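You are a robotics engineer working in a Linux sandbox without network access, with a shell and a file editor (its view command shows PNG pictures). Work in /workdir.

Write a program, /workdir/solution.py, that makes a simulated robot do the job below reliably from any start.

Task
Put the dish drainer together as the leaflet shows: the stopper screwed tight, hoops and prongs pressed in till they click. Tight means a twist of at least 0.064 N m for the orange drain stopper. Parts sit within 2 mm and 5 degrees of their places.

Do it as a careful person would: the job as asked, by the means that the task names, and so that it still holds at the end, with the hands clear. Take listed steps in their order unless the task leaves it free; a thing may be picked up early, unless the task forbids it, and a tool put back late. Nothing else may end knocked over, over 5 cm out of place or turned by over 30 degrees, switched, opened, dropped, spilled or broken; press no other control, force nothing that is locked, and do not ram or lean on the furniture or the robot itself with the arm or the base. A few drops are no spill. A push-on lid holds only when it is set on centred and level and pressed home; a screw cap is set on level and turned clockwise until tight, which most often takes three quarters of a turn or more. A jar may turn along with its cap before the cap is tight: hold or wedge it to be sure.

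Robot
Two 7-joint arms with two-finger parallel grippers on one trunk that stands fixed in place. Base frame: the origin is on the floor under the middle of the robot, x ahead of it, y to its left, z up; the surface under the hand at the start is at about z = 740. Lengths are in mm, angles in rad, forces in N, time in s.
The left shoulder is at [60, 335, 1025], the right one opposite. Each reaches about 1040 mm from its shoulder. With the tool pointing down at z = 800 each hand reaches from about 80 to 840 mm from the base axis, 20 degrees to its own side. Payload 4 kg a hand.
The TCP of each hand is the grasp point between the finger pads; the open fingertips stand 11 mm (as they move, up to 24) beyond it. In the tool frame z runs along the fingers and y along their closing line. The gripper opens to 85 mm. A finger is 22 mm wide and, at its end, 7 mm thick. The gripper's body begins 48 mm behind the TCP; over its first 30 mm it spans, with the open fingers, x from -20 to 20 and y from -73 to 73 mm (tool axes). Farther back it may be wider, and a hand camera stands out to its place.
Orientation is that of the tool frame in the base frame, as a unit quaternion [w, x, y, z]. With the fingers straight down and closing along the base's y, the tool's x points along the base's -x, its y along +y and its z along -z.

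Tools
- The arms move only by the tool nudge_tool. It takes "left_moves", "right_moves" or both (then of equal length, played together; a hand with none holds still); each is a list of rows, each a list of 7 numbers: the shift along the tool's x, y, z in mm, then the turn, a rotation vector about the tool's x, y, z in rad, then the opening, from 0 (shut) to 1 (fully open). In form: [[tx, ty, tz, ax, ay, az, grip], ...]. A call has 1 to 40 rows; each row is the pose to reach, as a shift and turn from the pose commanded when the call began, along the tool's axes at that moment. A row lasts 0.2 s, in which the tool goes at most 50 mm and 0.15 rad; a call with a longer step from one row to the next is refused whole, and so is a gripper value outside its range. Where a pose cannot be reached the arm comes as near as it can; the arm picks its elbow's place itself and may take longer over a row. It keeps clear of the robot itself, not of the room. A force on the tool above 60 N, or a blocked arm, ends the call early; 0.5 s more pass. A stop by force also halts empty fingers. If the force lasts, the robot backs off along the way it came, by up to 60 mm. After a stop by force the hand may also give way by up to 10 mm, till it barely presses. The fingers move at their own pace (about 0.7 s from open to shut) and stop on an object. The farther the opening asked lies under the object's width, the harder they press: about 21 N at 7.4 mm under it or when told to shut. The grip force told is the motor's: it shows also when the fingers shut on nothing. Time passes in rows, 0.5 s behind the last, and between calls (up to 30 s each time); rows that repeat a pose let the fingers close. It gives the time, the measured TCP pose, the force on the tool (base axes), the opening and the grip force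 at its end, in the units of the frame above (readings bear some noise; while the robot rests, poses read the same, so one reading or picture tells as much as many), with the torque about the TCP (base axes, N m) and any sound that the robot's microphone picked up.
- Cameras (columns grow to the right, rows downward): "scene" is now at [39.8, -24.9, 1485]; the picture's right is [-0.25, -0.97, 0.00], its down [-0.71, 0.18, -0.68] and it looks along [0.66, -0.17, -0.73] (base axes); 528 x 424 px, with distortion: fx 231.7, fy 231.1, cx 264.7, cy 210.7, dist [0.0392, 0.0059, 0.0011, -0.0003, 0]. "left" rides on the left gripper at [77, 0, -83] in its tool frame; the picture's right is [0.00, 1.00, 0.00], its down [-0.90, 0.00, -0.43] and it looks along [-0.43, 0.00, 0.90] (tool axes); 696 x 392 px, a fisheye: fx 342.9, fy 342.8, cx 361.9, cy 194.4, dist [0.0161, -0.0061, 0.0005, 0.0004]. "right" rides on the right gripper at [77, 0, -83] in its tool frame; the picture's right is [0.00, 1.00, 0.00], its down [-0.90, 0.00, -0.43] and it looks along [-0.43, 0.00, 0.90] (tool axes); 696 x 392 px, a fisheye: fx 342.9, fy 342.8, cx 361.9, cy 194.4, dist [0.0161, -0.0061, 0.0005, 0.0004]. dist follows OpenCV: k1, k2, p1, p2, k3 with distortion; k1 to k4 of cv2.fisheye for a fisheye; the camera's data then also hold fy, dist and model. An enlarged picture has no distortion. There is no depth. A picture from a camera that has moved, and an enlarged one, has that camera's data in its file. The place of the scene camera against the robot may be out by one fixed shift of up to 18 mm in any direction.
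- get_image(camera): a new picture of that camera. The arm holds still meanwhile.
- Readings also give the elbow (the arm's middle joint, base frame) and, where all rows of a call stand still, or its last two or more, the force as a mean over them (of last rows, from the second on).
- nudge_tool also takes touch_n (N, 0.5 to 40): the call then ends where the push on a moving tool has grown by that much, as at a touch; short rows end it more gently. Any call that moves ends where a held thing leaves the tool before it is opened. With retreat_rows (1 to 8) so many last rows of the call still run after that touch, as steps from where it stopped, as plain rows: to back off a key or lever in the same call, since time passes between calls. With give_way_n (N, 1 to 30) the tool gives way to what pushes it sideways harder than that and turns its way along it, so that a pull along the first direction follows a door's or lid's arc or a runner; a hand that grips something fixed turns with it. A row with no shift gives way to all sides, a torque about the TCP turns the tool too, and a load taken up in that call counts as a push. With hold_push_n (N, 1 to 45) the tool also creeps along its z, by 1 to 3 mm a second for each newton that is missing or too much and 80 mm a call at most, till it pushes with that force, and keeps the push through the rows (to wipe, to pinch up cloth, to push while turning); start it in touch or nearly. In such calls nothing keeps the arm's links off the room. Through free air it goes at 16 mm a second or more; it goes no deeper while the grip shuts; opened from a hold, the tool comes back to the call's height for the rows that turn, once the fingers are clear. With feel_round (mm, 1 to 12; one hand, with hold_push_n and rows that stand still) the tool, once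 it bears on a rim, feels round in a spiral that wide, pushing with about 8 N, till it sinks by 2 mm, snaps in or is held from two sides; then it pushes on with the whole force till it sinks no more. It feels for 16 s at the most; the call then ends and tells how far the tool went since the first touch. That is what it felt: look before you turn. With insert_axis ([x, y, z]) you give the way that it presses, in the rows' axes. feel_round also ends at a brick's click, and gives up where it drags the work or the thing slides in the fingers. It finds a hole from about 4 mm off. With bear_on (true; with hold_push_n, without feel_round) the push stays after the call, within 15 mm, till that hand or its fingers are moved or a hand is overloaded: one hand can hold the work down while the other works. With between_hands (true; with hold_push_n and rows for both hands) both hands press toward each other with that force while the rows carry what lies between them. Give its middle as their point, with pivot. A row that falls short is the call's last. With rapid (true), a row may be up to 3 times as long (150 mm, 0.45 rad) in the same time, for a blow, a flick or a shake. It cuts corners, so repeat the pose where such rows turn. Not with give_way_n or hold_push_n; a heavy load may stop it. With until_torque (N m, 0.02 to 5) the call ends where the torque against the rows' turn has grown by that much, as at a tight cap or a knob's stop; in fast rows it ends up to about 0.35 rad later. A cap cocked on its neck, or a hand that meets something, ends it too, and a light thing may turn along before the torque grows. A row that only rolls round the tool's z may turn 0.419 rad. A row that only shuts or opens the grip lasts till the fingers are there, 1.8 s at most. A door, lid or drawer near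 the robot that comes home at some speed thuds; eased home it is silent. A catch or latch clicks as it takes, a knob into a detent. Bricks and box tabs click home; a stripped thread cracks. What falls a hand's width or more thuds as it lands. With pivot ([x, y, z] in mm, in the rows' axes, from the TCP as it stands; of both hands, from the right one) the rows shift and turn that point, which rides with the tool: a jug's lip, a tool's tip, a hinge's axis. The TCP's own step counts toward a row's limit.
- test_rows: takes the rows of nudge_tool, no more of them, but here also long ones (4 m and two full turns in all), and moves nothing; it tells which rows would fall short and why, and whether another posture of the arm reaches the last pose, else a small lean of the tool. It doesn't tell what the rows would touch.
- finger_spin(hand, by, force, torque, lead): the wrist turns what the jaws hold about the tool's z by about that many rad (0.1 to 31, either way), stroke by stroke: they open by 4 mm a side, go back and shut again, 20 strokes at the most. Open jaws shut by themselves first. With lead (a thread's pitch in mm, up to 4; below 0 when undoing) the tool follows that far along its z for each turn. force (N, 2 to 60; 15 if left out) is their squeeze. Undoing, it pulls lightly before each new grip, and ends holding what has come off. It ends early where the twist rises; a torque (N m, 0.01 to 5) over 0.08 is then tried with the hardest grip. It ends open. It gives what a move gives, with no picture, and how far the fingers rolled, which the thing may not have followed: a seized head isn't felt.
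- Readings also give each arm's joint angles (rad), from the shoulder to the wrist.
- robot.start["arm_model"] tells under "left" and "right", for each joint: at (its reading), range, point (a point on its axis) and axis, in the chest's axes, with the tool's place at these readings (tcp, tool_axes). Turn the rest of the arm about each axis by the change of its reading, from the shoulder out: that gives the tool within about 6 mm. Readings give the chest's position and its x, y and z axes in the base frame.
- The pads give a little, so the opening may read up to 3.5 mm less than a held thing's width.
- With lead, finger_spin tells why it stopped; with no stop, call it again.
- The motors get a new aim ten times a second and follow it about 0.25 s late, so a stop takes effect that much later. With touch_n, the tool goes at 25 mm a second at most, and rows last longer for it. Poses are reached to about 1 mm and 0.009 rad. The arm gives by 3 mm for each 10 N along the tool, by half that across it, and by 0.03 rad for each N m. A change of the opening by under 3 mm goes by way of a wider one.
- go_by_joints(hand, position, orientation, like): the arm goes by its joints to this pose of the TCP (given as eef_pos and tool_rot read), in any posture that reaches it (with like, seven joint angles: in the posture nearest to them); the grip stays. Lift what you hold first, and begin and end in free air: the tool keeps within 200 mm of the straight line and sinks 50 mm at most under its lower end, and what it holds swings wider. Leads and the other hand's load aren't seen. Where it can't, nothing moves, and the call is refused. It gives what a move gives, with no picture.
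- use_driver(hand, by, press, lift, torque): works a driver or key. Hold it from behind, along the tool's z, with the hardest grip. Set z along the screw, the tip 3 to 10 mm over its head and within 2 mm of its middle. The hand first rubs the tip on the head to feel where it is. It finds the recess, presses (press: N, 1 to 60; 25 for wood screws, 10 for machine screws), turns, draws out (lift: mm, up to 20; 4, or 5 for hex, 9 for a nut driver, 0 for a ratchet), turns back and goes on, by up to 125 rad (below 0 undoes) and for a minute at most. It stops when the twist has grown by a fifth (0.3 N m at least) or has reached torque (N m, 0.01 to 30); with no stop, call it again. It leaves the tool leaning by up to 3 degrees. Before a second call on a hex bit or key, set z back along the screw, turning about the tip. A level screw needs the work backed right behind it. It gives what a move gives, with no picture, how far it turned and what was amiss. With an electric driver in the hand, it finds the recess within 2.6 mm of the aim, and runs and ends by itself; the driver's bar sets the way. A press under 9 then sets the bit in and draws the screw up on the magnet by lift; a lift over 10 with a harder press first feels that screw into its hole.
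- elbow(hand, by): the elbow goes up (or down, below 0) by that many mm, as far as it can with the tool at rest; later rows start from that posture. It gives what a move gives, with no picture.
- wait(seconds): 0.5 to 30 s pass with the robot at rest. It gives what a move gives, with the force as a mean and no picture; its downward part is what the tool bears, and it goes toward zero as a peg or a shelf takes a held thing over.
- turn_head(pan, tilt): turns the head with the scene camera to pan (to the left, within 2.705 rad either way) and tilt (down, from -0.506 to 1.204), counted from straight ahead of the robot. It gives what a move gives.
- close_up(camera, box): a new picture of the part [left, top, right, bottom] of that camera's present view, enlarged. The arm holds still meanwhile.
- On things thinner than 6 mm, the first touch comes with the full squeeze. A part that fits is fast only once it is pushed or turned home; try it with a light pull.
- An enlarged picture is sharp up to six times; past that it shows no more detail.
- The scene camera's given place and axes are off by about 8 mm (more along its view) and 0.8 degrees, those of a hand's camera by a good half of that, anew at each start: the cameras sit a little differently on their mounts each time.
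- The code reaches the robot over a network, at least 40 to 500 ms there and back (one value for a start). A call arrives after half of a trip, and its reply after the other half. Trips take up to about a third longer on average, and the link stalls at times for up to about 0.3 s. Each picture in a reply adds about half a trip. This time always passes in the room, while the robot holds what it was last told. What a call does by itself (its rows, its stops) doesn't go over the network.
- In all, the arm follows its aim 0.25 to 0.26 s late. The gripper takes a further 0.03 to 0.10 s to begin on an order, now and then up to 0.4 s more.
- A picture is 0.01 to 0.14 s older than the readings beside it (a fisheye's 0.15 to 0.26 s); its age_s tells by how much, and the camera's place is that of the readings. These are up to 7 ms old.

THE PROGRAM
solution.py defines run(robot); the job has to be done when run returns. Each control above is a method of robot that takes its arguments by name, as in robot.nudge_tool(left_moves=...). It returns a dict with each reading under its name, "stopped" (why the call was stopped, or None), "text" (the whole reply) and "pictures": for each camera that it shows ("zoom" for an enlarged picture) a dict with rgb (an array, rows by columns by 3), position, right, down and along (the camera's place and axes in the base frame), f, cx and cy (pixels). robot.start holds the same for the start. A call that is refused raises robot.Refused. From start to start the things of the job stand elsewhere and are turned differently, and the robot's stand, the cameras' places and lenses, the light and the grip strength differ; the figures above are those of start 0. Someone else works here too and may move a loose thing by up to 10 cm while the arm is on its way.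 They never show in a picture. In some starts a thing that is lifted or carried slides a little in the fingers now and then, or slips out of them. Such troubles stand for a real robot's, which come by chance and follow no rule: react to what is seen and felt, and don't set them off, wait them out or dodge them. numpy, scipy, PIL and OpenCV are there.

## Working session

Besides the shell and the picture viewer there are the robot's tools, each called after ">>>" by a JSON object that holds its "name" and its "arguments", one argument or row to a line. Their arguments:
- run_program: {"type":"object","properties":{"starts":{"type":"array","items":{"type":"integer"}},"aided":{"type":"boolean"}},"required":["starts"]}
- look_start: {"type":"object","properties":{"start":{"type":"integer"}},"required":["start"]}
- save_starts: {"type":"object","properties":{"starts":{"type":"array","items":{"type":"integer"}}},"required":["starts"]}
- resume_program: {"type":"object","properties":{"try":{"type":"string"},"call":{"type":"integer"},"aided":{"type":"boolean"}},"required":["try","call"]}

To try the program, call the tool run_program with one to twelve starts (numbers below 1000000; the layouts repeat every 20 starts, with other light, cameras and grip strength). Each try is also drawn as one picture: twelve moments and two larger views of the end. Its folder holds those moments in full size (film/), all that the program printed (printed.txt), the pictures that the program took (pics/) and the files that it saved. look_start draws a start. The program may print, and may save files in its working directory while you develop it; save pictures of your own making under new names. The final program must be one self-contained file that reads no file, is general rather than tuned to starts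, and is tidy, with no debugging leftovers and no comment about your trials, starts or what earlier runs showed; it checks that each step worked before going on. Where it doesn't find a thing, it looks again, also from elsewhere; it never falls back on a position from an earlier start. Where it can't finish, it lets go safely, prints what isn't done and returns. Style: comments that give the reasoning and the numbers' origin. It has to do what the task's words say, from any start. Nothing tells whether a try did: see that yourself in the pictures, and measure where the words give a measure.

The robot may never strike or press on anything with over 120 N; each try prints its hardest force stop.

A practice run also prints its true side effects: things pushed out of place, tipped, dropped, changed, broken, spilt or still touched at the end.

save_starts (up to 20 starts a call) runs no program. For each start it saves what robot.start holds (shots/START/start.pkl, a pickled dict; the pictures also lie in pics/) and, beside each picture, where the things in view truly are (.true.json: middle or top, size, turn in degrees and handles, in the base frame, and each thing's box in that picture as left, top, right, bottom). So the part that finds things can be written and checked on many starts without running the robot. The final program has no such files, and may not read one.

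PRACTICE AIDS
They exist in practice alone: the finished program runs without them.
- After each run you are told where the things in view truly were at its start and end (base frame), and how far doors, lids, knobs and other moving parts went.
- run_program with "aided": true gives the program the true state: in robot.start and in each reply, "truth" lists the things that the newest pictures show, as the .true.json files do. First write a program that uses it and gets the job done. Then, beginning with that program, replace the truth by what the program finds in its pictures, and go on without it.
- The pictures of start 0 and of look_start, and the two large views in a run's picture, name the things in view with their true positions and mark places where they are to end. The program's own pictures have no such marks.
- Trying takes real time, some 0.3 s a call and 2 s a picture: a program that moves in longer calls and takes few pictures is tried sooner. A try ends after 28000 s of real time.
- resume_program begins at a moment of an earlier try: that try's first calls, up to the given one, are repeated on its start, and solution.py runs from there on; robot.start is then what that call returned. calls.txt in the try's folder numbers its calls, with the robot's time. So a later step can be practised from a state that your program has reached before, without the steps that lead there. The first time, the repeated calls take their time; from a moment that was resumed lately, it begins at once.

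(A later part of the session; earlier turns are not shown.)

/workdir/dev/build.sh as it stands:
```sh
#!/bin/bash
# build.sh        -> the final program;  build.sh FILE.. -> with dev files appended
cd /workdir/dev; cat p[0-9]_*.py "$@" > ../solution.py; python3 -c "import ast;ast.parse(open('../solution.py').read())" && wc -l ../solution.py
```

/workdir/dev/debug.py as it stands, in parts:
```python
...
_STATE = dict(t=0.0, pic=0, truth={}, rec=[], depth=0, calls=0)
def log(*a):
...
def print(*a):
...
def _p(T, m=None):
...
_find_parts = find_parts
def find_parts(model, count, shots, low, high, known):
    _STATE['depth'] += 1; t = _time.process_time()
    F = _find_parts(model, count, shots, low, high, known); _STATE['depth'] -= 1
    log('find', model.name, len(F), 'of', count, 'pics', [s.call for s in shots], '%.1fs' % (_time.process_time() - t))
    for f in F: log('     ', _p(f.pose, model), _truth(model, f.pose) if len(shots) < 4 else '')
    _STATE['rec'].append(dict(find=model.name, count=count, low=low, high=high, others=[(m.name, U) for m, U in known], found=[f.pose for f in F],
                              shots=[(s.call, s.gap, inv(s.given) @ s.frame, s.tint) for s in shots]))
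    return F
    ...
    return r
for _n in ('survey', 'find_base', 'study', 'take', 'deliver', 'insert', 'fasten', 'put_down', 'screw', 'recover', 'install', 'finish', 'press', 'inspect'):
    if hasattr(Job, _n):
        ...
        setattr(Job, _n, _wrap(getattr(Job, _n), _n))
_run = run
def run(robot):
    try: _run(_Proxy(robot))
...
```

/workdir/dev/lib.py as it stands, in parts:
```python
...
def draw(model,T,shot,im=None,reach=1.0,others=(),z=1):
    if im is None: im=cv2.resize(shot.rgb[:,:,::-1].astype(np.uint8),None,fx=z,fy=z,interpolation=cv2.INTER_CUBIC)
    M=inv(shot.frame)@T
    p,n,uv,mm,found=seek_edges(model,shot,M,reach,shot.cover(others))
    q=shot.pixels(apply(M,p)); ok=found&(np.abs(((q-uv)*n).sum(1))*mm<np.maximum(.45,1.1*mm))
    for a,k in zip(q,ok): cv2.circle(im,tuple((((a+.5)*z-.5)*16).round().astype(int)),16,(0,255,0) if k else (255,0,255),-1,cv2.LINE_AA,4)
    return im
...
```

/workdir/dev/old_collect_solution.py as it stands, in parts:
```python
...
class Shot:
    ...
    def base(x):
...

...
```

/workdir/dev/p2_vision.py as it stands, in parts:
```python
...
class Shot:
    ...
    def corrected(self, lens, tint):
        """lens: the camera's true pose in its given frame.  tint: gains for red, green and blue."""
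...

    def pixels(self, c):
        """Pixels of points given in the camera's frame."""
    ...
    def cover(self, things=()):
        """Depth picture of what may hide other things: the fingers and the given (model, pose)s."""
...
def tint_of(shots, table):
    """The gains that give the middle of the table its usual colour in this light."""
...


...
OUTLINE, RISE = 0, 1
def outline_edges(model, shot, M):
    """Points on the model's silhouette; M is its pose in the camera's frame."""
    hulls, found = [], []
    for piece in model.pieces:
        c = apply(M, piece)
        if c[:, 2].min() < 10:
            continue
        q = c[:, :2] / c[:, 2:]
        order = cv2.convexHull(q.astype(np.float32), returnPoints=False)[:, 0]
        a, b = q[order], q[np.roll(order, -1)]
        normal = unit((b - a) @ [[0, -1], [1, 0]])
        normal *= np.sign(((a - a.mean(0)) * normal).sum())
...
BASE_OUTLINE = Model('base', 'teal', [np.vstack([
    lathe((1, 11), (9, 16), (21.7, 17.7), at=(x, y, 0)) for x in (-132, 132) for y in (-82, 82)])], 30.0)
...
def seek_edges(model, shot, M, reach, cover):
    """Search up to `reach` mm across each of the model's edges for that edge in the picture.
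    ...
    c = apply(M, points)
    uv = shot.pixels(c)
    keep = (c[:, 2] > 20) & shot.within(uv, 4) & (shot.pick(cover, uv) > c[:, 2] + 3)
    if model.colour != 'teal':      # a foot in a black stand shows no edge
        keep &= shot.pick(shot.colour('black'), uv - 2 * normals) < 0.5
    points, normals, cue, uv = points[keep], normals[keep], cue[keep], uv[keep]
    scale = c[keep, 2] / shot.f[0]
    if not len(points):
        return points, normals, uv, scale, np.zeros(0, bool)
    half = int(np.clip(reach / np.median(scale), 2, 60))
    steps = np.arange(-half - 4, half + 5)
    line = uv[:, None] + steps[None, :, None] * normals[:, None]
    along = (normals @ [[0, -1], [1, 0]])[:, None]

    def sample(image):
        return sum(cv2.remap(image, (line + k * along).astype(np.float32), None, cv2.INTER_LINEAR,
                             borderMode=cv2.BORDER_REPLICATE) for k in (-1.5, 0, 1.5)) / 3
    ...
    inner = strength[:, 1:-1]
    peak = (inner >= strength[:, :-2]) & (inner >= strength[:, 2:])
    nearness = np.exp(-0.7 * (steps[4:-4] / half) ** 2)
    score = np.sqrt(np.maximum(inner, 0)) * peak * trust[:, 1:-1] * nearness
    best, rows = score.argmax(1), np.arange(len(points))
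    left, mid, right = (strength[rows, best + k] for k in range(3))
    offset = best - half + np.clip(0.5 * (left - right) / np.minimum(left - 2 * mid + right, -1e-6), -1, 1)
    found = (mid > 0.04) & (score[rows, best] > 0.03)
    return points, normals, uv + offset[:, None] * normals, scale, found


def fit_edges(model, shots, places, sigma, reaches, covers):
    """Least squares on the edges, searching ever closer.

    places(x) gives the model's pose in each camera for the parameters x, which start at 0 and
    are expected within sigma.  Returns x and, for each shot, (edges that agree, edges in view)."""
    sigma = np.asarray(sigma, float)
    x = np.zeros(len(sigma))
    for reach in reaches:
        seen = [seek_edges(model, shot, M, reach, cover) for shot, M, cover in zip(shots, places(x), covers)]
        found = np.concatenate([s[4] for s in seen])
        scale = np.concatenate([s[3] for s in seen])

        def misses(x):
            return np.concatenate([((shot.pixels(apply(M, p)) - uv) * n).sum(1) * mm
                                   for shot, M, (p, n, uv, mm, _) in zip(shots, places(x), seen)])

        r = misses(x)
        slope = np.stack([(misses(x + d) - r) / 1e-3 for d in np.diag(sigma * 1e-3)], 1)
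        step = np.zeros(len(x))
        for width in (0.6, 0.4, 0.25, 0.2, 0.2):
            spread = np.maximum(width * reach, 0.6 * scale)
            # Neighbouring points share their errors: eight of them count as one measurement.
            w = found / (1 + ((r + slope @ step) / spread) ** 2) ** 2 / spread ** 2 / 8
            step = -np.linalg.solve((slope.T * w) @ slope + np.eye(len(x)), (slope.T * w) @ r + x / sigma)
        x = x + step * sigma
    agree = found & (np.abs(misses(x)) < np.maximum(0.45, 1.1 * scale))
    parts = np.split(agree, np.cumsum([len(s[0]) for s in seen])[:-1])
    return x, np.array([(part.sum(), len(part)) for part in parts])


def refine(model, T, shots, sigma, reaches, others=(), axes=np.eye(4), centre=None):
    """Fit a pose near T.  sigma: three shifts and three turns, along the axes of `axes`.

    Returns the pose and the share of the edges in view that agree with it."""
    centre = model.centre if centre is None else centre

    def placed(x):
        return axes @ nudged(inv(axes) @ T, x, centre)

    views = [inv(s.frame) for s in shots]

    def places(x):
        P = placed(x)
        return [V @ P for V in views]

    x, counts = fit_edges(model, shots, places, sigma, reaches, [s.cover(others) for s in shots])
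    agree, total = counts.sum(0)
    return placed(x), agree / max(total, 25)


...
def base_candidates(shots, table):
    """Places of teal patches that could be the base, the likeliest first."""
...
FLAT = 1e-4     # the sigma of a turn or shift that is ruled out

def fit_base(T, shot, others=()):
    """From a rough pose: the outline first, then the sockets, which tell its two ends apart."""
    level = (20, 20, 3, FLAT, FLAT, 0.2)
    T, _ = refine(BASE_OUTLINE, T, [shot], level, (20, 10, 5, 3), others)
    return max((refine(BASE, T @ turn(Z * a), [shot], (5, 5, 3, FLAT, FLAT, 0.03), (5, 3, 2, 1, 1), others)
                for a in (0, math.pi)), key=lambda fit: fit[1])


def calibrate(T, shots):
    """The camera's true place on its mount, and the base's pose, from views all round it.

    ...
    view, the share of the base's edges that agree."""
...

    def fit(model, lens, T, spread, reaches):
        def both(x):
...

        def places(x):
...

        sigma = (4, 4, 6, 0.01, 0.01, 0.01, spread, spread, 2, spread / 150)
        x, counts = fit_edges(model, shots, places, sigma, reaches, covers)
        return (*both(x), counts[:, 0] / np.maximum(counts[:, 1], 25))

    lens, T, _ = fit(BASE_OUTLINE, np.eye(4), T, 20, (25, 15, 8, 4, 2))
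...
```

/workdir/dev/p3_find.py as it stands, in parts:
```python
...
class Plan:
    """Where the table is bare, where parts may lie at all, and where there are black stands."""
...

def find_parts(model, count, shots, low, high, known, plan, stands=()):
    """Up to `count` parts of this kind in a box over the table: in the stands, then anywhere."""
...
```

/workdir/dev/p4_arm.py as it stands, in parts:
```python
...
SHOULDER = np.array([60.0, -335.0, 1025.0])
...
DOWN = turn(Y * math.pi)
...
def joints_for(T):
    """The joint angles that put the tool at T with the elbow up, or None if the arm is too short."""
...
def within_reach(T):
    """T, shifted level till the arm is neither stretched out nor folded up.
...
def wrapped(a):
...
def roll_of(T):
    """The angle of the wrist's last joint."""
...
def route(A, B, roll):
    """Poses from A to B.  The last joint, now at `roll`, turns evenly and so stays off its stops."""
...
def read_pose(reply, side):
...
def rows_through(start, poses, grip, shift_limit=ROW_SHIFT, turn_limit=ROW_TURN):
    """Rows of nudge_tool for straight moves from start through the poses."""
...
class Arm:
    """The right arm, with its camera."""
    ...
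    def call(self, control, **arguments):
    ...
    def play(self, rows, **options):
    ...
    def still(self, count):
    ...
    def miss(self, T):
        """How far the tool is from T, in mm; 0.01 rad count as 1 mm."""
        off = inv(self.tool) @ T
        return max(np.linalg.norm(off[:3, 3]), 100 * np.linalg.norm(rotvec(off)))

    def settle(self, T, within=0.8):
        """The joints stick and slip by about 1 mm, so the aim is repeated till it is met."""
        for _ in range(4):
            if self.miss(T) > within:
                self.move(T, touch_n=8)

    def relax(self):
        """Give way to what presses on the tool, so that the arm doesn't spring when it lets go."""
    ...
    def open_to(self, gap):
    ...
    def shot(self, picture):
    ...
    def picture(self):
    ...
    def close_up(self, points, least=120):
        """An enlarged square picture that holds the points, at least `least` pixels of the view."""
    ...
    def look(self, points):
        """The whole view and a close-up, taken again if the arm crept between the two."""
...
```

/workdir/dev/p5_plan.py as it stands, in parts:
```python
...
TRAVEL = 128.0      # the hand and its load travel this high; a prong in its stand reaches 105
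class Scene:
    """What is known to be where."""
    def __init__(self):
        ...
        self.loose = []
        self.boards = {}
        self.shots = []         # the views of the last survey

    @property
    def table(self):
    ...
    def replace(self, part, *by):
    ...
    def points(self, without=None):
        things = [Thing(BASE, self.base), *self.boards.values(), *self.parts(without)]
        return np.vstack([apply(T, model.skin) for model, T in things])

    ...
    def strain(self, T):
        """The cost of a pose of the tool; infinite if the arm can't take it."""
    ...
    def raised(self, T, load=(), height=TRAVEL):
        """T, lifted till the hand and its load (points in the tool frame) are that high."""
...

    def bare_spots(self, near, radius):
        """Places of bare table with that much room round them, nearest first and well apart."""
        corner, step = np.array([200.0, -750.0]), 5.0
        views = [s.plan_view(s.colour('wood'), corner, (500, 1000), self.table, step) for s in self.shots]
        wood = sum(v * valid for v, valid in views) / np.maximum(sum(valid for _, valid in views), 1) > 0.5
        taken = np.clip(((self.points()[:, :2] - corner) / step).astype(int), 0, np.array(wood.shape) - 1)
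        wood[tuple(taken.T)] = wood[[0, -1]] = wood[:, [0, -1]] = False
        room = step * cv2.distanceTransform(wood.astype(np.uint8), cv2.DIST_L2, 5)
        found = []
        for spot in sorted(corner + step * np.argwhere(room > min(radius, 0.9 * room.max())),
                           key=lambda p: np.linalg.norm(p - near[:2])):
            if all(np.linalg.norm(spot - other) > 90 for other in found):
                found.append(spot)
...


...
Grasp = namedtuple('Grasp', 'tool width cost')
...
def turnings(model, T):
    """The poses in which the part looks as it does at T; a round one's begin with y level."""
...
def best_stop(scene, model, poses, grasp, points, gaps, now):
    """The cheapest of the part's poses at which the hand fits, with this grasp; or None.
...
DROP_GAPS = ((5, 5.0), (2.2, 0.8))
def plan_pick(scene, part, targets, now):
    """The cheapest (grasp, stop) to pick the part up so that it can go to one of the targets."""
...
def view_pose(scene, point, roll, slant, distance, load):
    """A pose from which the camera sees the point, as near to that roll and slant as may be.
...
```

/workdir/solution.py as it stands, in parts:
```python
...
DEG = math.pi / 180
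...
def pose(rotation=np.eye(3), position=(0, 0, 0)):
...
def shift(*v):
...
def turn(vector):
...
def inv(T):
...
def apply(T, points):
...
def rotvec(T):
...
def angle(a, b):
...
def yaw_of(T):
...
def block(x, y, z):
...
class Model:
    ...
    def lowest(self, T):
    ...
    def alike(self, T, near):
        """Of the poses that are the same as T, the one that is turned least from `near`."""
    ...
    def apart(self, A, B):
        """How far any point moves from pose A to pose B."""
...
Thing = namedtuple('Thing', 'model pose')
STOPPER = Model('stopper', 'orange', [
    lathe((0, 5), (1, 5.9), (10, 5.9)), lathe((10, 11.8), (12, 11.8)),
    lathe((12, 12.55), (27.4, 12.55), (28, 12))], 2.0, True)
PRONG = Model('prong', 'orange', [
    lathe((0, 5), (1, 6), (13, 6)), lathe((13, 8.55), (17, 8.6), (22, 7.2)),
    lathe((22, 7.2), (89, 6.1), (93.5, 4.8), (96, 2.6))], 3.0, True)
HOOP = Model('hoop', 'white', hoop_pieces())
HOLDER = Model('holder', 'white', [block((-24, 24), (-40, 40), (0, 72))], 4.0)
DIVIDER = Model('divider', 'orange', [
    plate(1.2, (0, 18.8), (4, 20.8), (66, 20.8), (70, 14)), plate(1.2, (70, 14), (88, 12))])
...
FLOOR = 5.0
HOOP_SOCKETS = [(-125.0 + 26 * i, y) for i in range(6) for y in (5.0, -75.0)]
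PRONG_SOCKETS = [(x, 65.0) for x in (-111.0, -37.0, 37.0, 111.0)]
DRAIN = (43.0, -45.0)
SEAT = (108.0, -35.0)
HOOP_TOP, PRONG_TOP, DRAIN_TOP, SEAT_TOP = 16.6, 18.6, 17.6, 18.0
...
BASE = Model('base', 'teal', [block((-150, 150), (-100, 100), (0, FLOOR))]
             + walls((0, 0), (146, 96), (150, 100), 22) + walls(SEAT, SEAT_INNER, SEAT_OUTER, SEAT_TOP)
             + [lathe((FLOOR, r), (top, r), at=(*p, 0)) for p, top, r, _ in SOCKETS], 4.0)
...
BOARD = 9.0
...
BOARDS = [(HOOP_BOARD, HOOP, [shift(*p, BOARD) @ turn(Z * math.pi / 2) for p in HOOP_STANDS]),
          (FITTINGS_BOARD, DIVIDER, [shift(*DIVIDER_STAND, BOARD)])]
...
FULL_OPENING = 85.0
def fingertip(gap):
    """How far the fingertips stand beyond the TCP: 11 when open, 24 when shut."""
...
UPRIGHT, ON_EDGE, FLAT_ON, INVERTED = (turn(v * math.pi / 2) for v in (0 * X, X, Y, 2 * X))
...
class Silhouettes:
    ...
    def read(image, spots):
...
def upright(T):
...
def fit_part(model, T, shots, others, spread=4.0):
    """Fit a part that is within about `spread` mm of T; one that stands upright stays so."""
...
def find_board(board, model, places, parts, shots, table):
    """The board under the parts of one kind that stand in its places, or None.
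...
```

View /workdir/pics/t.png

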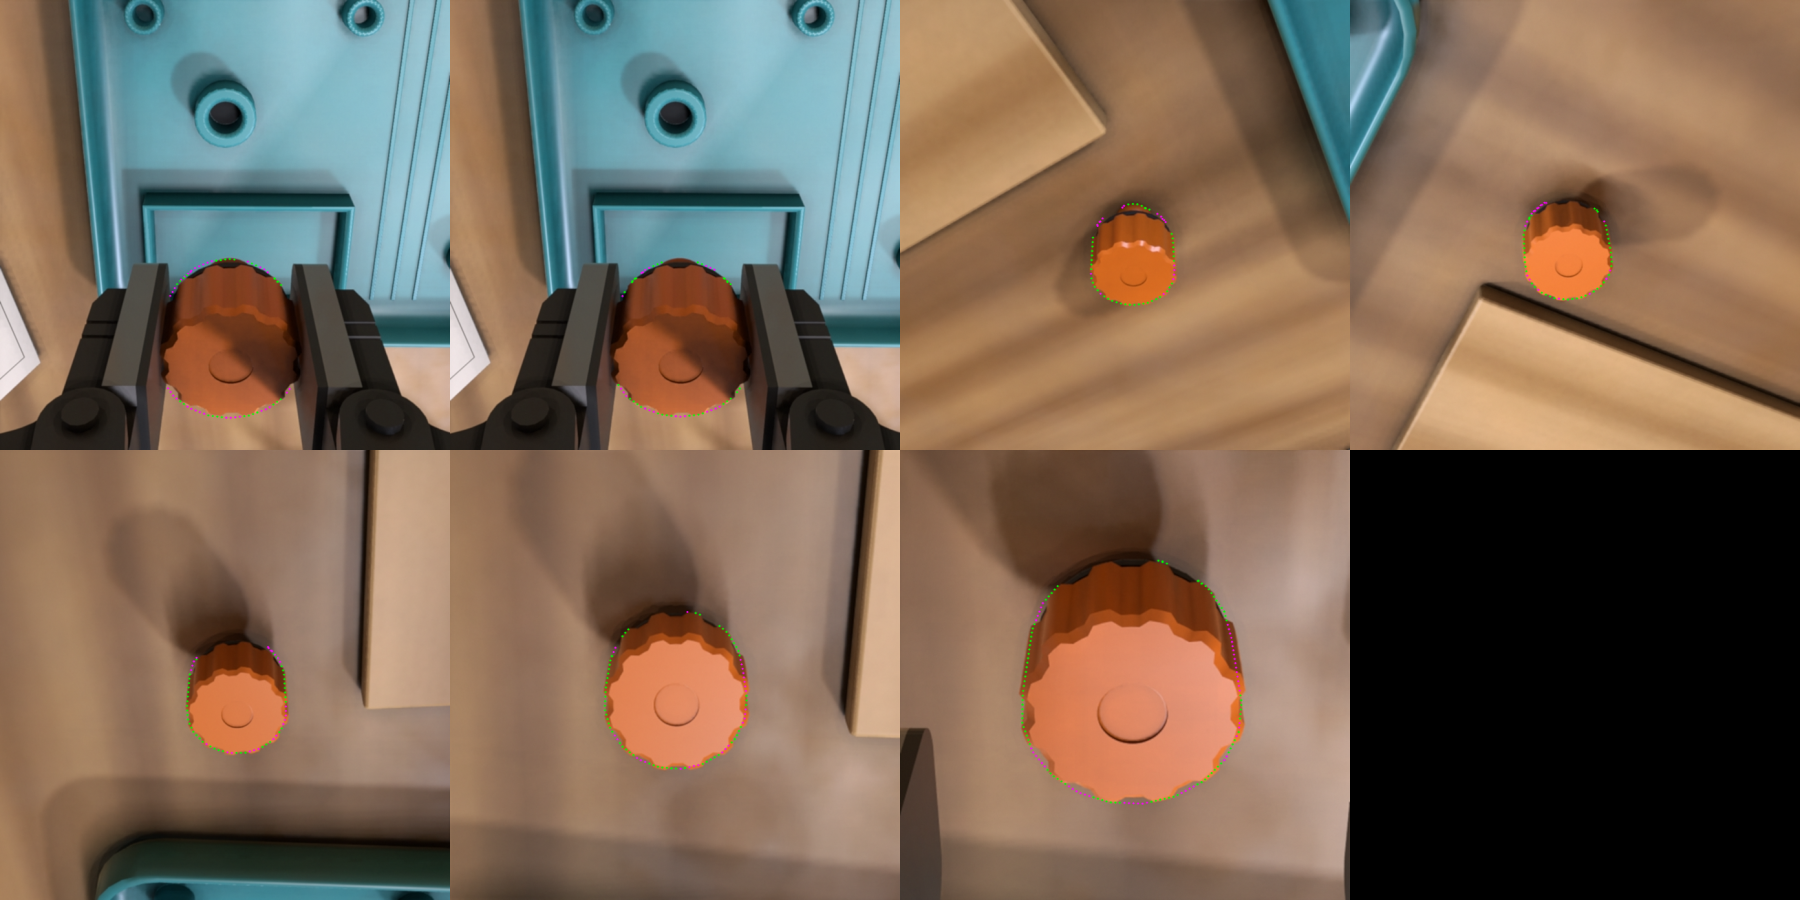

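```bash
cd /workdir/dev; python3 - <<'E'
s=open('p2_vision.py').read()
s=s.replace("""    Returns the points, their normals, the pixels found, mm per pixel, and which were found.\"\"\"""",
"""    Returns the points, their normals and cues, the pixels found, mm per pixel, and which were found.\"\"\"""")
s=s.replace("        return points, normals, uv, scale, np.zeros(0, bool)","        return points, normals, cue, uv, scale, np.zeros(0, bool)")
s=s.replace("    return points, normals, uv + offset[:, None] * normals, scale, found","    return points, normals, cue, uv + offset[:, None] * normals, scale, found")
old=s[s.index("def fit_edges("):s.index("def refine(")]
new='''def fit_edges(model, shots, places, sigma, reaches, covers):
    """Least squares on the edges, searching ever closer.

    places(x) gives the model's pose in each camera for the parameters x, which start at 0 and
    are expected within sigma.  Returns x, and for each edge point in view: whether it agrees,
    its normal in the picture and its shot's number."""
    # One more parameter lets the outline grow by 0.3 mm or so; else blur would pass for nearness.
    sigma = np.r_[sigma, 0.3]
    x = np.zeros(len(sigma))
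    for reach in reaches:
        seen = [seek_edges(model, shot, M, reach, cover) for shot, M, cover in zip(shots, places(x), covers)]
        _, normals, cue, target, scale, found = (np.concatenate(column) for column in zip(*seen))

        def misses(x):
            uv = np.vstack([shot.pixels(apply(M, s[0])) for shot, M, s in zip(shots, places(x), seen)])
            return ((uv - target) * normals).sum(1) * scale + x[-1] * (cue == OUTLINE)

        r = misses(x)
        slope = np.stack([(misses(x + d) - r) / 1e-3 for d in np.diag(sigma * 1e-3)], 1)
        step = np.zeros(len(x))
        for width in (0.6, 0.4, 0.25, 0.2, 0.2):
            spread = np.maximum(width * reach, 0.6 * scale)
            # Neighbouring points share their errors: eight of them count as one measurement.
            w = found / (1 + ((r + slope @ step) / spread) ** 2) ** 2 / spread ** 2 / 8
            step = -np.linalg.solve((slope.T * w) @ slope + np.eye(len(x)), (slope.T * w) @ r + x / sigma)
        x = x + step * sigma
        x[-1] = np.clip(x[-1], -0.5, 0.5)
    agree = found & (np.abs(misses(x)) < np.maximum(0.45, 1.1 * scale))
    return x, agree, normals, np.repeat(np.arange(len(shots)), [len(s[0]) for s in seen])


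def share_of(agree):
    """The share of the edge points that agree; a handful of them proves nothing."""
    return agree.sum() / max(len(agree), 25)


'''
s=s.replace(old,new)
s=s.replace("""    x, counts = fit_edges(model, shots, places, sigma, reaches, [s.cover(others) for s in shots])
    agree, total = counts.sum(0)
    return placed(x), agree / max(total, 25)
""","""    x, agree, _, _ = fit_edges(model, shots, places, sigma, reaches, [s.cover(others) for s in shots])
    return placed(x), share_of(agree)
""")
s=s.replace("""        x, counts = fit_edges(model, shots, places, sigma, reaches, covers)
        return (*both(x), counts[:, 0] / np.maximum(counts[:, 1], 25))
""","""        x, agree, _, view = fit_edges(model, shots, places, sigma, reaches, covers)
        return (*both(x), np.array([share_of(agree[view == k]) for k in range(len(shots))]))
""")
open('p2_vision.py','w').write(s)
s=open('lib.py').read()
s=s.replace("p,n,uv,mm,found=seek_edges","p,n,_,uv,mm,found=seek_edges")
open('lib.py','w').write(s)

s=open('p5_plan.py').read()
s=s.replace("""        self.shots = []         # the views of the last survey
""","""        self.plan = None        # the table as the last survey showed it
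""")
old=s[s.index("    def bare_spots("):s.index("        found = []\n        for spot in sorted(corner")]
new='''    def bare_spots(self, near, radius):
        """Places of bare table with that much room round them, nearest first and well apart."""
        plan, step = self.plan, 6.0
        grid = np.stack(np.meshgrid(np.arange(200, 700, step), np.arange(-750, 250, step), indexing='ij'), -1)
        wood = plan.at(plan.wood, grid) > 0.5
        taken = np.clip(((self.points()[:, :2] - grid[0, 0]) / step).astype(int), 0, np.array(wood.shape) - 1)
        wood[tuple(taken.T)] = wood[[0, -1]] = wood[:, [0, -1]] = False
        room = step * cv2.distanceTransform(wood.astype(np.uint8), cv2.DIST_L2, 5)
'''
s=s.replace(old,new)
s=s.replace("""        for spot in sorted(corner + step * np.argwhere(room > min(radius, 0.9 * room.max())),
                           key=lambda p: np.linalg.norm(p - near[:2])):
""","""        for spot in sorted(grid[room > min(radius, 0.9 * room.max())], key=lambda p: np.linalg.norm(p - near[:2])):
""")
open('p5_plan.py','w').write(s)
s=open('p4_arm.py').read()
s=s.replace("""    def settle(self, T, within=0.8):
        \"\"\"The joints stick and slip by about 1 mm, so the aim is repeated till it is met.\"\"\"
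        for _ in range(4):
""","""    def settle(self, T, within=1.0):
        \"\"\"The joints stick and slip by about 1 mm, so the aim is repeated till it is met.\"\"\"
        for _ in range(3):
""")
s=s.replace("""        \"\"\"How far the tool is from T, in mm; 0.01 rad count as 1 mm.\"\"\"
        off = inv(self.tool) @ T
        return max(np.linalg.norm(off[:3, 3]), 100 * np.linalg.norm(rotvec(off)))
""","""        \"\"\"How far the tool is from T, in mm; height counts half, and 0.016 rad count as 1 mm.\"\"\"
        off = (self.tool - T)[:3, 3] * (1, 1, 0.5)
        return max(np.linalg.norm(off), 60 * np.linalg.norm(rotvec(inv(self.tool) @ T)))
""")
open('p4_arm.py','w').write(s)
E
cat > p6_job.py <<'E'


# ---------------------------------------------------------------------------- the job

# Each part's place in the base's frame, in the leaflet's order.
STEPS = ([Thing(STOPPER, shift(*DRAIN, DRAIN_TOP - 11.6))]
         + [Thing(PRONG, shift(*p, FLOOR)) for p in PRONG_SOCKETS]
         + [Thing(HOOP, shift(x, -35, FLOOR) @ turn(Z * math.pi / 2)) for x, _ in HOOP_SOCKETS[::2]]
         + [Thing(HOLDER, shift(*SEAT, FLOOR)), Thing(DIVIDER, shift(*SEAT, FLOOR + 2.5))])
# How far above its place a part meets the mouth of what it goes into.
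MOUTH = {STOPPER: 11.6, PRONG: PRONG_TOP - FLOOR, HOOP: HOOP_TOP - FLOOR,
         HOLDER: SEAT_TOP - FLOOR, DIVIDER: 72 - 2.5}
THREAD = 6.2            # the stopper rests on its thread this far above its place: three turns of 2 mm
CLICKING = (PRONG, HOOP)
# The ways a part can be put down to be gripped anew, the one nearest to upright first.
RESTS = {STOPPER: (UPRIGHT, FLAT_ON), PRONG: (FLAT_ON,), HOOP: (ON_EDGE,), DIVIDER: (ON_EDGE,),
         HOLDER: (UPRIGHT, ON_EDGE, FLAT_ON)}
LEFT_PARK = (340, 580, 1120)    # beside the left shoulder, out of the right arm's way
ALL_ROUND = (2.1, 0.0, -2.1)    # angles of the wrist's last joint, a third of a turn apart


class Surprise(Exception):
    """Things are not as the last look showed them."""


def up(height):
    return shift(0, 0, height)


class Job:
    def __init__(self, robot):
        self.arm, self.scene = Arm(robot), Scene()
        self.held = None        # the part in the fingers, with its pose in the tool frame
        self.gripped = None     # that pose as it was when the fingers closed
        self.width = 0.0        # the gap at which they closed
        self.lost_at = None     # where the hand was when a part left it
        self.calibrated = False

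    # ------------------------------------------------------------------ moving

    @property
    def load(self):
        return [apply(self.held.pose, self.held.model.corners)] if self.held else []

    @property
    def carried(self):
        return [Thing(self.held.model, self.arm.tool @ self.held.pose)] if self.held else []

    def check_grip(self):
        if self.held and self.arm.gap < 0.5 * self.width:
            name, self.held, self.lost_at = self.held.model.name, None, self.arm.tool[:3, 3]
            raise Surprise(f'the {name} has left the fingers')

    def move(self, *poses, **options):
        """A move through what should be free air."""
        stopped = self.arm.move(*poses, **options)
        self.check_grip()
        if stopped:
            raise Surprise(f'a move was stopped: {stopped}')

    def rise(self):
        """Straight up to the travel height; slowly at first, out of a stand or past a neighbour."""
        T = self.arm.tool
        height = self.scene.raised(T, self.load)[2, 3] - T[2, 3]
        if height > 3:
            steps = [h for h in (4, 10, 16, 22, 30, 45, 75, 105) if h < height] + [height]
            self.move(*[within_reach(up(h) @ T) for h in steps])

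    def travel(self, T):
        """To the travel height over T."""
        arm = self.arm
        self.rise()
        goal = within_reach(self.scene.raised(T, self.load))
        self.move(*[within_reach(self.scene.raised(P, self.load)) for P in route(arm.tool, goal, arm.roll)])
        # The arm picks its own elbow's place; every plan here counts on the highest one.
        if np.abs(arm.reply['right_joint angles'] - joints_for(goal)).max() > 0.5:
            arm.call('elbow', hand='right', by=200)
            self.move(goal)

    def lower(self, T):
        """Down to T from above it, feeling for anything in the way."""
        height = self.arm.tool[2, 3] - T[2, 3]
        self.move(*[within_reach(up(h) @ T) for h in np.arange(0, max(height, 1), 25)[::-1]], touch_n=8)

    def views(self, points, distance, slant, rolls=ALL_ROUND, zoom=0):
        """Pictures of the places from all round, beginning at the side that the hand is on."""
        arm, shots = self.arm, []
        for roll in rolls[::-1] if arm.roll < 0 else rolls:
            left = list(points)
            while left:
                point = left.pop(np.argmin([np.linalg.norm(p - arm.tool[:3, 3]) for p in left]))
                T = view_pose(self.scene, point, roll, slant, distance, self.load)
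                if T is not None:
                    self.travel(T)
                    arm.play(arm.still(1))
                    shots.append(arm.close_up(point + block(*[(-zoom, zoom)] * 3)) if zoom else arm.picture())
        return shots

    # ------------------------------------------------------------------ looking

    def find_base(self):
        """Look over the table till the base is seen; returns the pictures that showed it."""
        arm, scene = self.arm, self.scene
        first = (480, -240) if scene.base is None else scene.base[:2, 3]
        for place in (first, first, (550, 50), (550, -520), (380, -240), (680, -240)):
            shots = self.views([np.r_[place, scene.table]], 480, 0.0, (2.3, -0.4))
            if not self.calibrated:
                arm.tint = tint_of(shots, scene.table)
            for T in base_candidates([s.corrected(arm.lens, arm.tint) for s in shots], scene.table)[:2]:
                shots = self.measure_base(T)
                if shots:
                    return shots
        raise Surprise('the base is not to be seen')

    def measure_base(self, T):
        """Fit the base near T from close by; the first time, calibrate the camera on it."""
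        arm, scene = self.arm, self.scene
        if self.calibrated:
            shots = self.views([T[:3, 3]], 330, 0.1, (np.clip(arm.roll, -2.3, 2.3),))
            T, share = fit_base(T, shots[0], self.carried, scene.fitted) if shots else (T, 0)
        else:
            shots = self.views([T[:3, 3]], 300, 0.3, (2.3, 1.15, 0.0, -1.15, -2.3))
            if len(shots) < 4:
                return []
            lens, T, shares = calibrate((base_candidates(shots, scene.table) + [T])[0], shots)
            share = shares.min()
            if share > 0.55:
                arm.lens, self.calibrated = lens, True
        if share <= 0.55:
            return []
        scene.base = T
        return [s.corrected(arm.lens, arm.tint) for s in shots]

    def survey(self, wide):
        """Find the loose parts: on both sides of the base, and wherever one was lost."""
        scene = self.scene
        self.arm.opening = FULL_OPENING     # the fingers hide least when they are wide apart
        shots = self.find_base()
        middle = scene.base[:3, 3]
        places = [middle + (dx, dy, 0) for dx, dy in ((-50, 320), (-170, -170), (40, -280), (-130, -380))]
        if wide:
            places += [middle + (dx, dy, 0) for dx, dy in ((-200, -450), (120, -450), (-200, 0), (0, 520))]
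        if self.lost_at is not None or scene.fitted:
            places.append(middle)
        if self.lost_at is not None:
            places.append(np.r_[self.lost_at[:2], scene.table])
        shots += self.views(places, 380, 0.25)
        scene.plan, scene.boards, scene.loose, stands = Plan(shots, scene.base), [], [], []
        for board in BOARDS:
            T = scene.plan.find_board(board, scene.boards)
            if T is not None:
                scene.boards.append(Thing(board.model, T))
                stands += [Thing(model, T @ place) for model, place in board.places]
        low, high = np.r_[150, middle[1] - 620, scene.table], middle + (260, 680, 115)
        for model in (PRONG, HOOP, DIVIDER, STOPPER, HOLDER):
            count = sum(s.model is model for s in STEPS) - sum(s.model is model for s in scene.fitted)
            scene.loose += find_parts(model, count, shots, low, high, scene.parts(), scene.plan,
                                      [T for kind, T in stands if kind is model])

    def study(self, part):
        """The part as close, slanting views show it, or None if it isn't there."""
        model, scene = part.model, self.scene
        centre = apply(part.pose, model.centre)
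        self.arm.opening = FULL_OPENING
        shots = self.views([centre], 250, 0.45, zoom=model.radius + 15)
        low, high = np.r_[centre[:2] - 70, scene.table], np.r_[centre[:2] + 70, scene.table + 115]
        found = find_parts(model, 1, shots, low, high, scene.parts(without=part), scene.plan)
        scene.replace(part, *found)
        return found[0] if found else None

    def track_base(self, shots, near):
        """Fit the base anew: it slides easily.  The fit is best at its point `near`."""
        scene = self.scene
        others = scene.parts() + self.carried
        T, share = refine(BASE, scene.base, shots, (3, 3, 0.5, 0.003, 0.003, 0.02), (4, 2, 1.2, 0.8), others,
                          centre=near)
        if share < 0.6:
            T, share = fit_base(scene.base, shots[0], self.carried, scene.fitted)
        if share < 0.6:
            raise Surprise('the base is not where it was')
        scene.base = turn(Z * yaw_of(T))
        scene.base[:3, 3] = apply(T, near) - apply(scene.base, near)

    def track_held(self, shots):
        """Fit the part in the fingers.  The flat pads let it slide and turn only in their plane,
        though a hoop can roll about its wire, too."""
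        model, tool = self.held.model, shots[0].tool
        grip = apply(inv(self.gripped), (0, 0, fingertip(self.width) - 10))
        rolling = 0.03 if model is HOOP else 0.01
        P, share = refine(model, tool @ self.gripped, shots, (1.2, 0.4, 1.2, rolling, 0.02, rolling),
                          (4, 2.5, 1.5, 1, 0.8), self.scene.parts(), tool, grip)
        self.held = Thing(model, inv(tool) @ P)

    # ------------------------------------------------------------------ picking up

    def offset(self, T, step):
        """The pose T of a part, in the frame of the step's place."""
        place = self.scene.base @ step.pose
        return inv(place) @ step.model.alike(T, place)

    def in_socket(self, T, step):
        off = self.offset(T, step)
        return math.hypot(*off[:2, 3]) < 3 and off[2, 3] < MOUTH[step.model] - 2 and angle(off[:3, 2], Z) < 0.25

    def targets(self, step, near):
        """Lists of poses to bring a part to: its place, else ever less upright on the table."""
        model, scene = step.model, self.scene
        yield turnings(model, up(THREAD * (model is STOPPER)) @ scene.base @ step.pose)
        spots = scene.bare_spots(near, model.radius + 45)
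        for rest in RESTS[model]:
            T = rest @ shift(-model.centre)
            T = up(scene.table - model.lowest(T)) @ T
            halves = (0, math.pi) if rest is not UPRIGHT else (0,)
            yield [shift(*spot, 0) @ turn(Z * yaw) @ T @ turn(Z * half) for spot in spots
                   for yaw in np.arange(0, 360, 30) * DEG for half in halves]

    def choose(self, step):
        """A part for this step and how to grip it.  One that has fallen goes first."""
        model, scene = step.model, self.scene
        parts = [part for part in scene.loose if part.model is model]
        for part in sorted(parts, key=lambda p: (not self.in_socket(p.pose, step), upright(p.pose),
                                                 np.linalg.norm(p.pose[:3, 3] - SHOULDER))):
            if model not in CLICKING or not upright(part.pose):
                part = self.study(part)
                if part is None:
                    continue
            for targets in self.targets(step, part.pose[:3, 3]):
                plan = plan_pick(scene, part, targets, self.arm.tool)
                if plan:
                    return (part, *plan)
        raise Surprise(f'no {model.name} is seen where it can be gripped')

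    def take(self, step):
        arm, scene = self.arm, self.scene
        part, grasp, stop = self.choose(step)
        model, T = part.model, stop.pose
        self.rise()
        arm.opening = stop.gap
        self.travel(T @ grasp.tool)
        # Look from the travel height, and again from just over the part if that is much lower.
        top = apply(T, model.corners)[:, 2].max() - scene.table
        for height in (TRAVEL, top + 15) if top < TRAVEL - 50 else (TRAVEL,):
            if height < TRAVEL:
                self.lower(scene.raised(T @ grasp.tool, height=height))
            fit, share = fit_part(model, T, [arm.close_up(apply(T, model.corners))], scene.parts(without=part))
            if share < 0.5:
                raise Surprise(f'the {model.name} is not where it was')
            # A single view can't tell a tilt from a shift, so it only corrects what it is sure of.
            if upright(T) or model.apart(fit, T) > 3:
                T = model.alike(fit, T)
        goal = T @ grasp.tool
        self.lower(up(12) @ goal)
        arm.settle(up(12) @ goal)
        if arm.move(goal, step=3, touch_n=5):
            arm.relax()
            if arm.miss(goal) > 2.5:
                raise Surprise(f'the fingers met something over the {model.name}')
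        scene.replace(part)
        self.grip(model, grasp, goal, stop.gap)

    def grip(self, model, grasp, goal, gap):
        """Shut the fingers on a part that would sit as the grasp says with the tool at the goal."""
        arm = self.arm
        off = inv(arm.tool) @ goal
        arm.open_to(0)
        if abs(arm.gap - grasp.width) > max(1.5, 0.2 * grasp.width):
            arm.open_to(gap)
            raise Surprise(f'the fingers did not close on the {model.name}')
        # Closing has centred the part between the pads; along them it is where it was seen.
        self.gripped = shift(off[0, 3], 0, off[2, 3]) @ turn(Y * rotvec(off)) @ inv(grasp.tool)
        self.held, self.width = Thing(model, self.gripped), arm.gap

    # ------------------------------------------------------------------ putting in

    def release(self, gap):
        self.arm.relax()
        part, self.held = self.carried[0], None
        self.arm.open_to(gap)
        return part

    def deliver(self, step):
        """Bring the held part to its place and fasten it (True), or put it down (False)."""
        model, scene = step.model, self.scene
        self.arm.snaps = 0
        if self.in_socket(self.carried[0].pose, step):
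            self.fasten(step, self.width + 4.4)
            return True
        self.rise()
        grasp = Grasp(inv(self.held.pose), self.width, 0.0)
        for k, targets in enumerate(self.targets(step, self.arm.tool[:3, 3])):
            stop = best_stop(scene, model, targets, grasp, scene.points(), DROP_GAPS, self.arm.tool)
            if stop and k == 0:
                self.insert(step, stop.pose)
                self.fasten(step, stop.gap)
                return True
            if stop:
                self.put_down(stop)
                return False
        raise Surprise(f'there is no room for the {model.name}')

    def put_down(self, stop):
        arm = self.arm
        self.travel(stop.pose @ inv(self.held.pose))
        self.track_held([arm.picture()])
        goal = self.held.model.alike(stop.pose, self.carried[0].pose) @ inv(self.held.pose)
        self.lower(up(BOARD + 6) @ goal)
        arm.move(up(-8) @ goal, step=1.5, touch_n=3)
        self.check_grip()
        self.scene.loose.append(self.release(stop.gap))
        self.rise()

    def aim(self, step):
        """Look at the held part and its socket together; returns the tool's pose for its place."""
        model, scene = step.model, self.scene
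        socket = apply(scene.base @ step.pose, model.corners.clip(max=(99, 99, 0))) + Z * MOUTH[model]
        shots = self.arm.look(np.vstack([socket - 15, socket + 15, apply(self.carried[0].pose, model.corners)]))
        self.track_held(shots)
        self.track_base(shots, step.pose[:3, 3])
        place = scene.base @ step.pose
        if model is DIVIDER:        # it goes by the holder, which has play in its seat
            seat = scene.base @ STEPS[-2].pose
            holder, share = refine(HOLDER, seat, shots, (1, 1, 0.5, 0.005, 0.005, 0.015), (2, 1.2, 0.8), self.carried)
            if share > 0.4:
                place = holder @ inv(seat) @ place
        return model.alike(place, self.carried[0].pose) @ inv(self.held.pose)

    def insert(self, step, place):
        """Bring the part's foot into its socket."""
        arm, model, mouth = self.arm, step.model, MOUTH[step.model]
        # It is in once its foot is past the lead-in, and past the top of the holder's rails.
        depth = {STOPPER: 3.5, DIVIDER: 12}.get(model, 6)
        self.travel(place @ inv(self.held.pose))
        goal = self.aim(step)
        for attempt in range(4):
            self.lower(up(mouth + 12) @ goal)
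            for _ in range(3):
                last, goal = goal, self.aim(step)
                arm.settle(up(mouth + 5) @ goal, 0.7)
                if model.apart(goal @ self.held.pose, last @ self.held.pose) < 2 and arm.miss(up(mouth + 5) @ goal) < 2:
                    break
            arm.move(up(mouth - depth - 5) @ goal, step=1.5, touch_n=4)
            self.check_grip()
            if attempt and not arm.snaps and arm.tool[2, 3] - goal[2, 3] > mouth - depth:
                arm.play(arm.still(2), hold_push_n=6, feel_round=3, insert_axis=(-arm.tool[2, :3]).tolist())
                self.check_grip()
            if arm.snaps or arm.tool[2, 3] - goal[2, 3] < mouth - depth:
                return
            self.move(up(10) @ arm.tool)
        raise Surprise(f'the {model.name} does not go in')

    def fasten(self, step, gap):
        """Press or screw the part home, let go and check that it is there."""
        arm, scene, model = self.arm, self.scene, step.model
        if model is STOPPER:
            self.screw(step, gap)
        else:
            height = self.offset(self.carried[0].pose, step)[2, 3]
            if height > 15:
                arm.move(up(8 - height) @ arm.tool, step=4, touch_n=6)
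            # The catches take some 16 N; at 26 N a part begins to slide in the fingers.
            for force in (20, 10) if model in CLICKING else (6,):
                if not arm.snaps:
                    arm.move(up(-22) @ arm.tool, step=1.5, touch_n=force)
                    self.check_grip()
            if model in CLICKING and not arm.snaps:
                arm.relax()
                self.rise()
                raise Surprise(f'the {model.name} did not click')
            self.release(gap)
        self.rise()
        if not self.in_place(step, (arm.roll,) if model in CLICKING else ALL_ROUND):
            raise Surprise(f'the {model.name} is not in its place')
        scene.fitted.append(step)

    def in_place(self, step, rolls):
        """Whether the pictures show the part within the task's 2 mm and 5 degrees of its place."""
        arm, scene, model = self.arm, self.scene, step.model
        centre = apply(scene.base @ step.pose, model.centre)
        if len(rolls) == 1:
            shots = arm.look(apply(scene.base @ step.pose, model.corners))
        else:
            arm.opening = FULL_OPENING
            shots = self.views([centre], 250, 0.45, rolls, zoom=model.radius + 30)
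        self.track_base(shots, step.pose[:3, 3])
        sigma = (1, 1, 1, 0.02, 0.02, 0.02) if len(rolls) == 1 else (2, 2, 3, 0.04, 0.04, 0.04)
        fit, share = refine(model, scene.base @ step.pose, shots, sigma, (4, 2, 1.2, 0.8), scene.parts())
        off = self.offset(fit, step)
        print('   in place', model.name, 'snaps', arm.snaps, 'share', round(share, 2), np.round(apply(off, model.centre) - model.centre, 1), round(np.linalg.norm(rotvec(off)) / DEG, 1))
        return (share > 0.4 and np.linalg.norm(apply(off, model.centre) - model.centre) < 2.5
                and np.linalg.norm(rotvec(off)) < 5 * DEG)

    # ------------------------------------------------------------------ screwing

    def stroke(self, start, step, by, count):
        """Poses that turn the tool clockwise about the drain, as far as the arm can follow."""
        axis, arc = self.scene.base @ step.pose, [start]
        while len(arc) <= count:
            T = axis @ turn(-Z * by * len(arc)) @ inv(axis) @ start
            if self.scene.strain(T) > 1 or abs(joints_for(T)[6] - roll_of(arc[-1])) > 1:
                break
            arc.append(T)
        return arc[1:]

    def regrip(self, step, height):
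        """Grip the stopper, which is that far above its place, for the longest stroke."""
        arm, scene = self.arm, self.scene
        self.track_base(arm.look(apply(scene.base @ step.pose, block((-40, 40), (-40, 40), (0,)))), step.pose[:3, 3])
        options = []
        for tilt in (0, 15, -15, 30, -30):
            # The pads cover the head, from 13.5 mm over the stopper's foot upward.
            tool = up(20.5) @ DOWN @ turn(Y * tilt * DEG) @ shift(0, 0, 7 - abs(tilt) / 8 - fingertip(25.5))
            for P in turnings(STOPPER, up(height) @ scene.base @ step.pose):
                if scene.strain(P @ tool) < 1:
                    options.append((len(self.stroke(P @ tool, step, 0.3, 20)) - abs(tilt) / 10, P @ tool, tool))
            if options and max(option[0] for option in options) > 8:
                break
        if not options:
            raise Surprise('the drain is out of reach')
        _, goal, tool = max(options, key=lambda option: option[0])
        if angle(arm.tool[:3, 2], -Z) + angle(goal[:3, 2], -Z) < 0.1:
            self.move(*route(arm.tool, goal, arm.roll))
        else:
            self.travel(goal)
            self.lower(goal)
        arm.settle(goal)
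        self.grip(STOPPER, Grasp(tool, 25.5, 0.0), goal, arm.opening)

    def twist(self):
        """The torque with which the stopper resists, as a mean: a reading's noise is 0.02 N m."""
        readings = []
        for _ in range(6):
            self.arm.call('wait', seconds=0.5)
            readings.append(self.arm.reply['right_torque'][2])
        return np.mean(readings)

    def screw(self, step, gap):
        """Turn the stopper stroke by stroke till it is tight.  The push keeps the base from turning along."""
        arm = self.arm
        for _ in range(12):
            height = np.clip(self.offset(self.release(gap).pose, step)[2, 3], 0, THREAD)
            gap = self.width + 16
            arm.open_to(gap)
            self.regrip(step, height)
            idle = self.twist()
            while True:
                arc = self.stroke(arm.tool, step, 0.135, 21)
                if len(arc) < 5:
                    break
                arc = arc[:21 if len(arc) == 21 else -4]
                start = arm.tool
                stopped = arm.play(rows_through(arm.tool, arc, 0), hold_push_n=6, until_torque=0.07)
                self.check_grip()
                print('   stroke', round(wrapped(yaw_of(start) - yaw_of(arm.tool)), 2), arm.tool[:3, 3].round(1), bool(stopped), round(idle, 3))
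                if stopped:
                    print('   twist', round(self.twist() - idle, 3))
                    for k in range(2):
                        start = arm.tool
                        stopped = arm.play(rows_through(arm.tool, self.stroke(arm.tool, step, 0.02, 30), 0), hold_push_n=8, until_torque=0.06)
                        print('   slow', round(wrapped(yaw_of(start) - yaw_of(arm.tool)), 2), bool(stopped), round(self.twist() - idle, 3))
                        if not stopped:
                            break
                    if stopped:
                        self.release(gap)
                        return
        raise Surprise('the stopper does not get tight')

    # ------------------------------------------------------------------ the whole

    def install(self, step):
        """Do one step, looking again after each surprise; returns whether it is done."""
        stale = self.scene.plan is None
        for attempt in range(10):
            try:
                if stale:
                    self.look_again(wide=attempt > 2)
                stale = False
                if self.held is None:
                    self.take(step)
                if self.deliver(step):
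                    self.lost_at = None
                    return True
            except Surprise as surprise:
                print(f'Looking again: {surprise}.')
                stale = True
        return False

    def look_again(self, wide):
        self.arm.relax()
        self.rise()
        if self.held:
            self.find_base()
        else:
            self.survey(wide)

    def finish(self):
        """Set down whatever is still held, and lift the hand clear."""
        arm = self.arm
        if self.held:
            self.rise()
            for spot in self.scene.bare_spots(arm.tool[:3, 3], self.held.model.radius + 45)[:1]:
                self.travel(shift(*spot - arm.tool[:2, 3], 0) @ arm.tool)
            arm.move(up(-TRAVEL - 20) @ arm.tool, step=5, touch_n=3)
            self.release(self.width + 10)
        self.rise()
        self.move(within_reach(up(80) @ arm.tool))

    def work(self):
        left = read_pose(self.arm.reply, 'left')
        self.arm.call('nudge_tool', left_moves=rows_through(left, [pose(left[:3, :3], LEFT_PARK)], 1.0))
        # The order is the leaflet's, so a step that fails ends the work.
        for step in STEPS:
            if not self.install(step):
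                break


def run(robot):
    job = Job(robot)
    for stage in (job.work, job.finish):
        try:
            stage()
        except (Surprise, robot.Refused) as trouble:
            print(f'Stopped: {trouble}.')
    left = [step.model.name for step in STEPS[len(job.scene.fitted):]]
    print(f'Not done: {", ".join(left)}.' if left else 'The dish drainer is put together.')
E
python3 - <<'E'
s=open('/workdir/dev/p5_plan.py').read()
s=s.replace("self.boards = {}","self.boards = []").replace("*self.boards.values()","*self.boards")
open('/workdir/dev/p5_plan.py','w').write(s)
s=open('/workdir/dev/p2_vision.py').read()
old=s[s.index("def fit_base("):s.index("def calibrate(")]
new='''def fit_base(T, shot, carried, fitted):
    """From a rough pose: the outline first, then the sockets, which tell its two ends apart."""
    T, _ = refine(BASE_OUTLINE, T, [shot], (20, 20, 3, FLAT, FLAT, 0.2), (20, 10, 5, 3), carried)
    return max((refine(BASE, B, [shot], (5, 5, 3, FLAT, FLAT, 0.03), (5, 3, 2, 1, 1),
                       carried + [Thing(model, B @ place) for model, place in fitted])
                for B in (T, T @ turn(Z * math.pi))), key=lambda fit: fit[1])


'''
s=s.replace(old,new)
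open('/workdir/dev/p2_vision.py','w').write(s)
s=open('/workdir/dev/debug.py').read()
s=s.replace("def find_parts(model, count, shots, low, high, known):","def find_parts(model, count, shots, low, high, known, plan, stands=()):").replace("F = _find_parts(model, count, shots, low, high, known);","F = _find_parts(model, count, shots, low, high, known, plan, stands);")
s=s.replace("found=[f.pose for f in F],","found=[f.pose for f in F], stands=stands,")
s=s.replace("'recover', 'install', 'finish', 'press', 'inspect')","'look_again', 'install', 'finish', 'regrip', 'in_place')")
s=s.replace("_run = run\n","""_track_held = Job.track_held
def _th(self, shots):
    _track_held(self, shots)
    m = self.held.model; tool = shots[0].tool; c = apply(tool @ self.held.pose, m.centre)
    ts = [t for t in _STATE['truth'] if m.name in t['name'] and 'board' not in t['name']]
    t = min(ts, key=lambda t: np.linalg.norm(c - t['centre'])) if ts else None
    if t:
        e = apply(inv(tool), t['centre']); P = tool @ self.gripped
        log('  HELD', m.name, 'true-gripped', np.round(e - apply(self.gripped, m.centre), 1).tolist(), 'true-est', np.round(e - apply(self.held.pose, m.centre), 1).tolist(), 'tilt true', t.get('tilt'), 'gripped %.1f est %.1f' % (angle(P[:3, 2], Z) / DEG, angle((tool @ self.held.pose)[:3, 2], Z) / DEG))
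    _STATE['rec'].append(dict(held=m.name, gripped=self.gripped, est=self.held.pose, width=self.width, true=t, others=[(k.name, U) for k, U in self.scene.parts()], shots=[(s.call, s.gap, inv(s.given) @ s.frame, s.tint) for s in shots]))
Job.track_held = _th
_survey = Job.survey
def _sv(self, wide):
    _survey(self, wide); _STATE['rec'].append(dict(base=self.scene.base))
    for b in self.scene.boards: log('board', b.model.name, _p(b.pose, b.model))
Job.survey = _sv
_run = run
""")
open('/workdir/dev/debug.py','w').write(s)
E
./build.sh debug.py; python3 -c "
exec(open('/workdir/solution.py').read().replace(\"open('log.txt', 'w')\",\"open('/tmp/log.txt','w')\"))
print('ok')"
```

```text
1882 ../solution.py
[0 0s] ok
```

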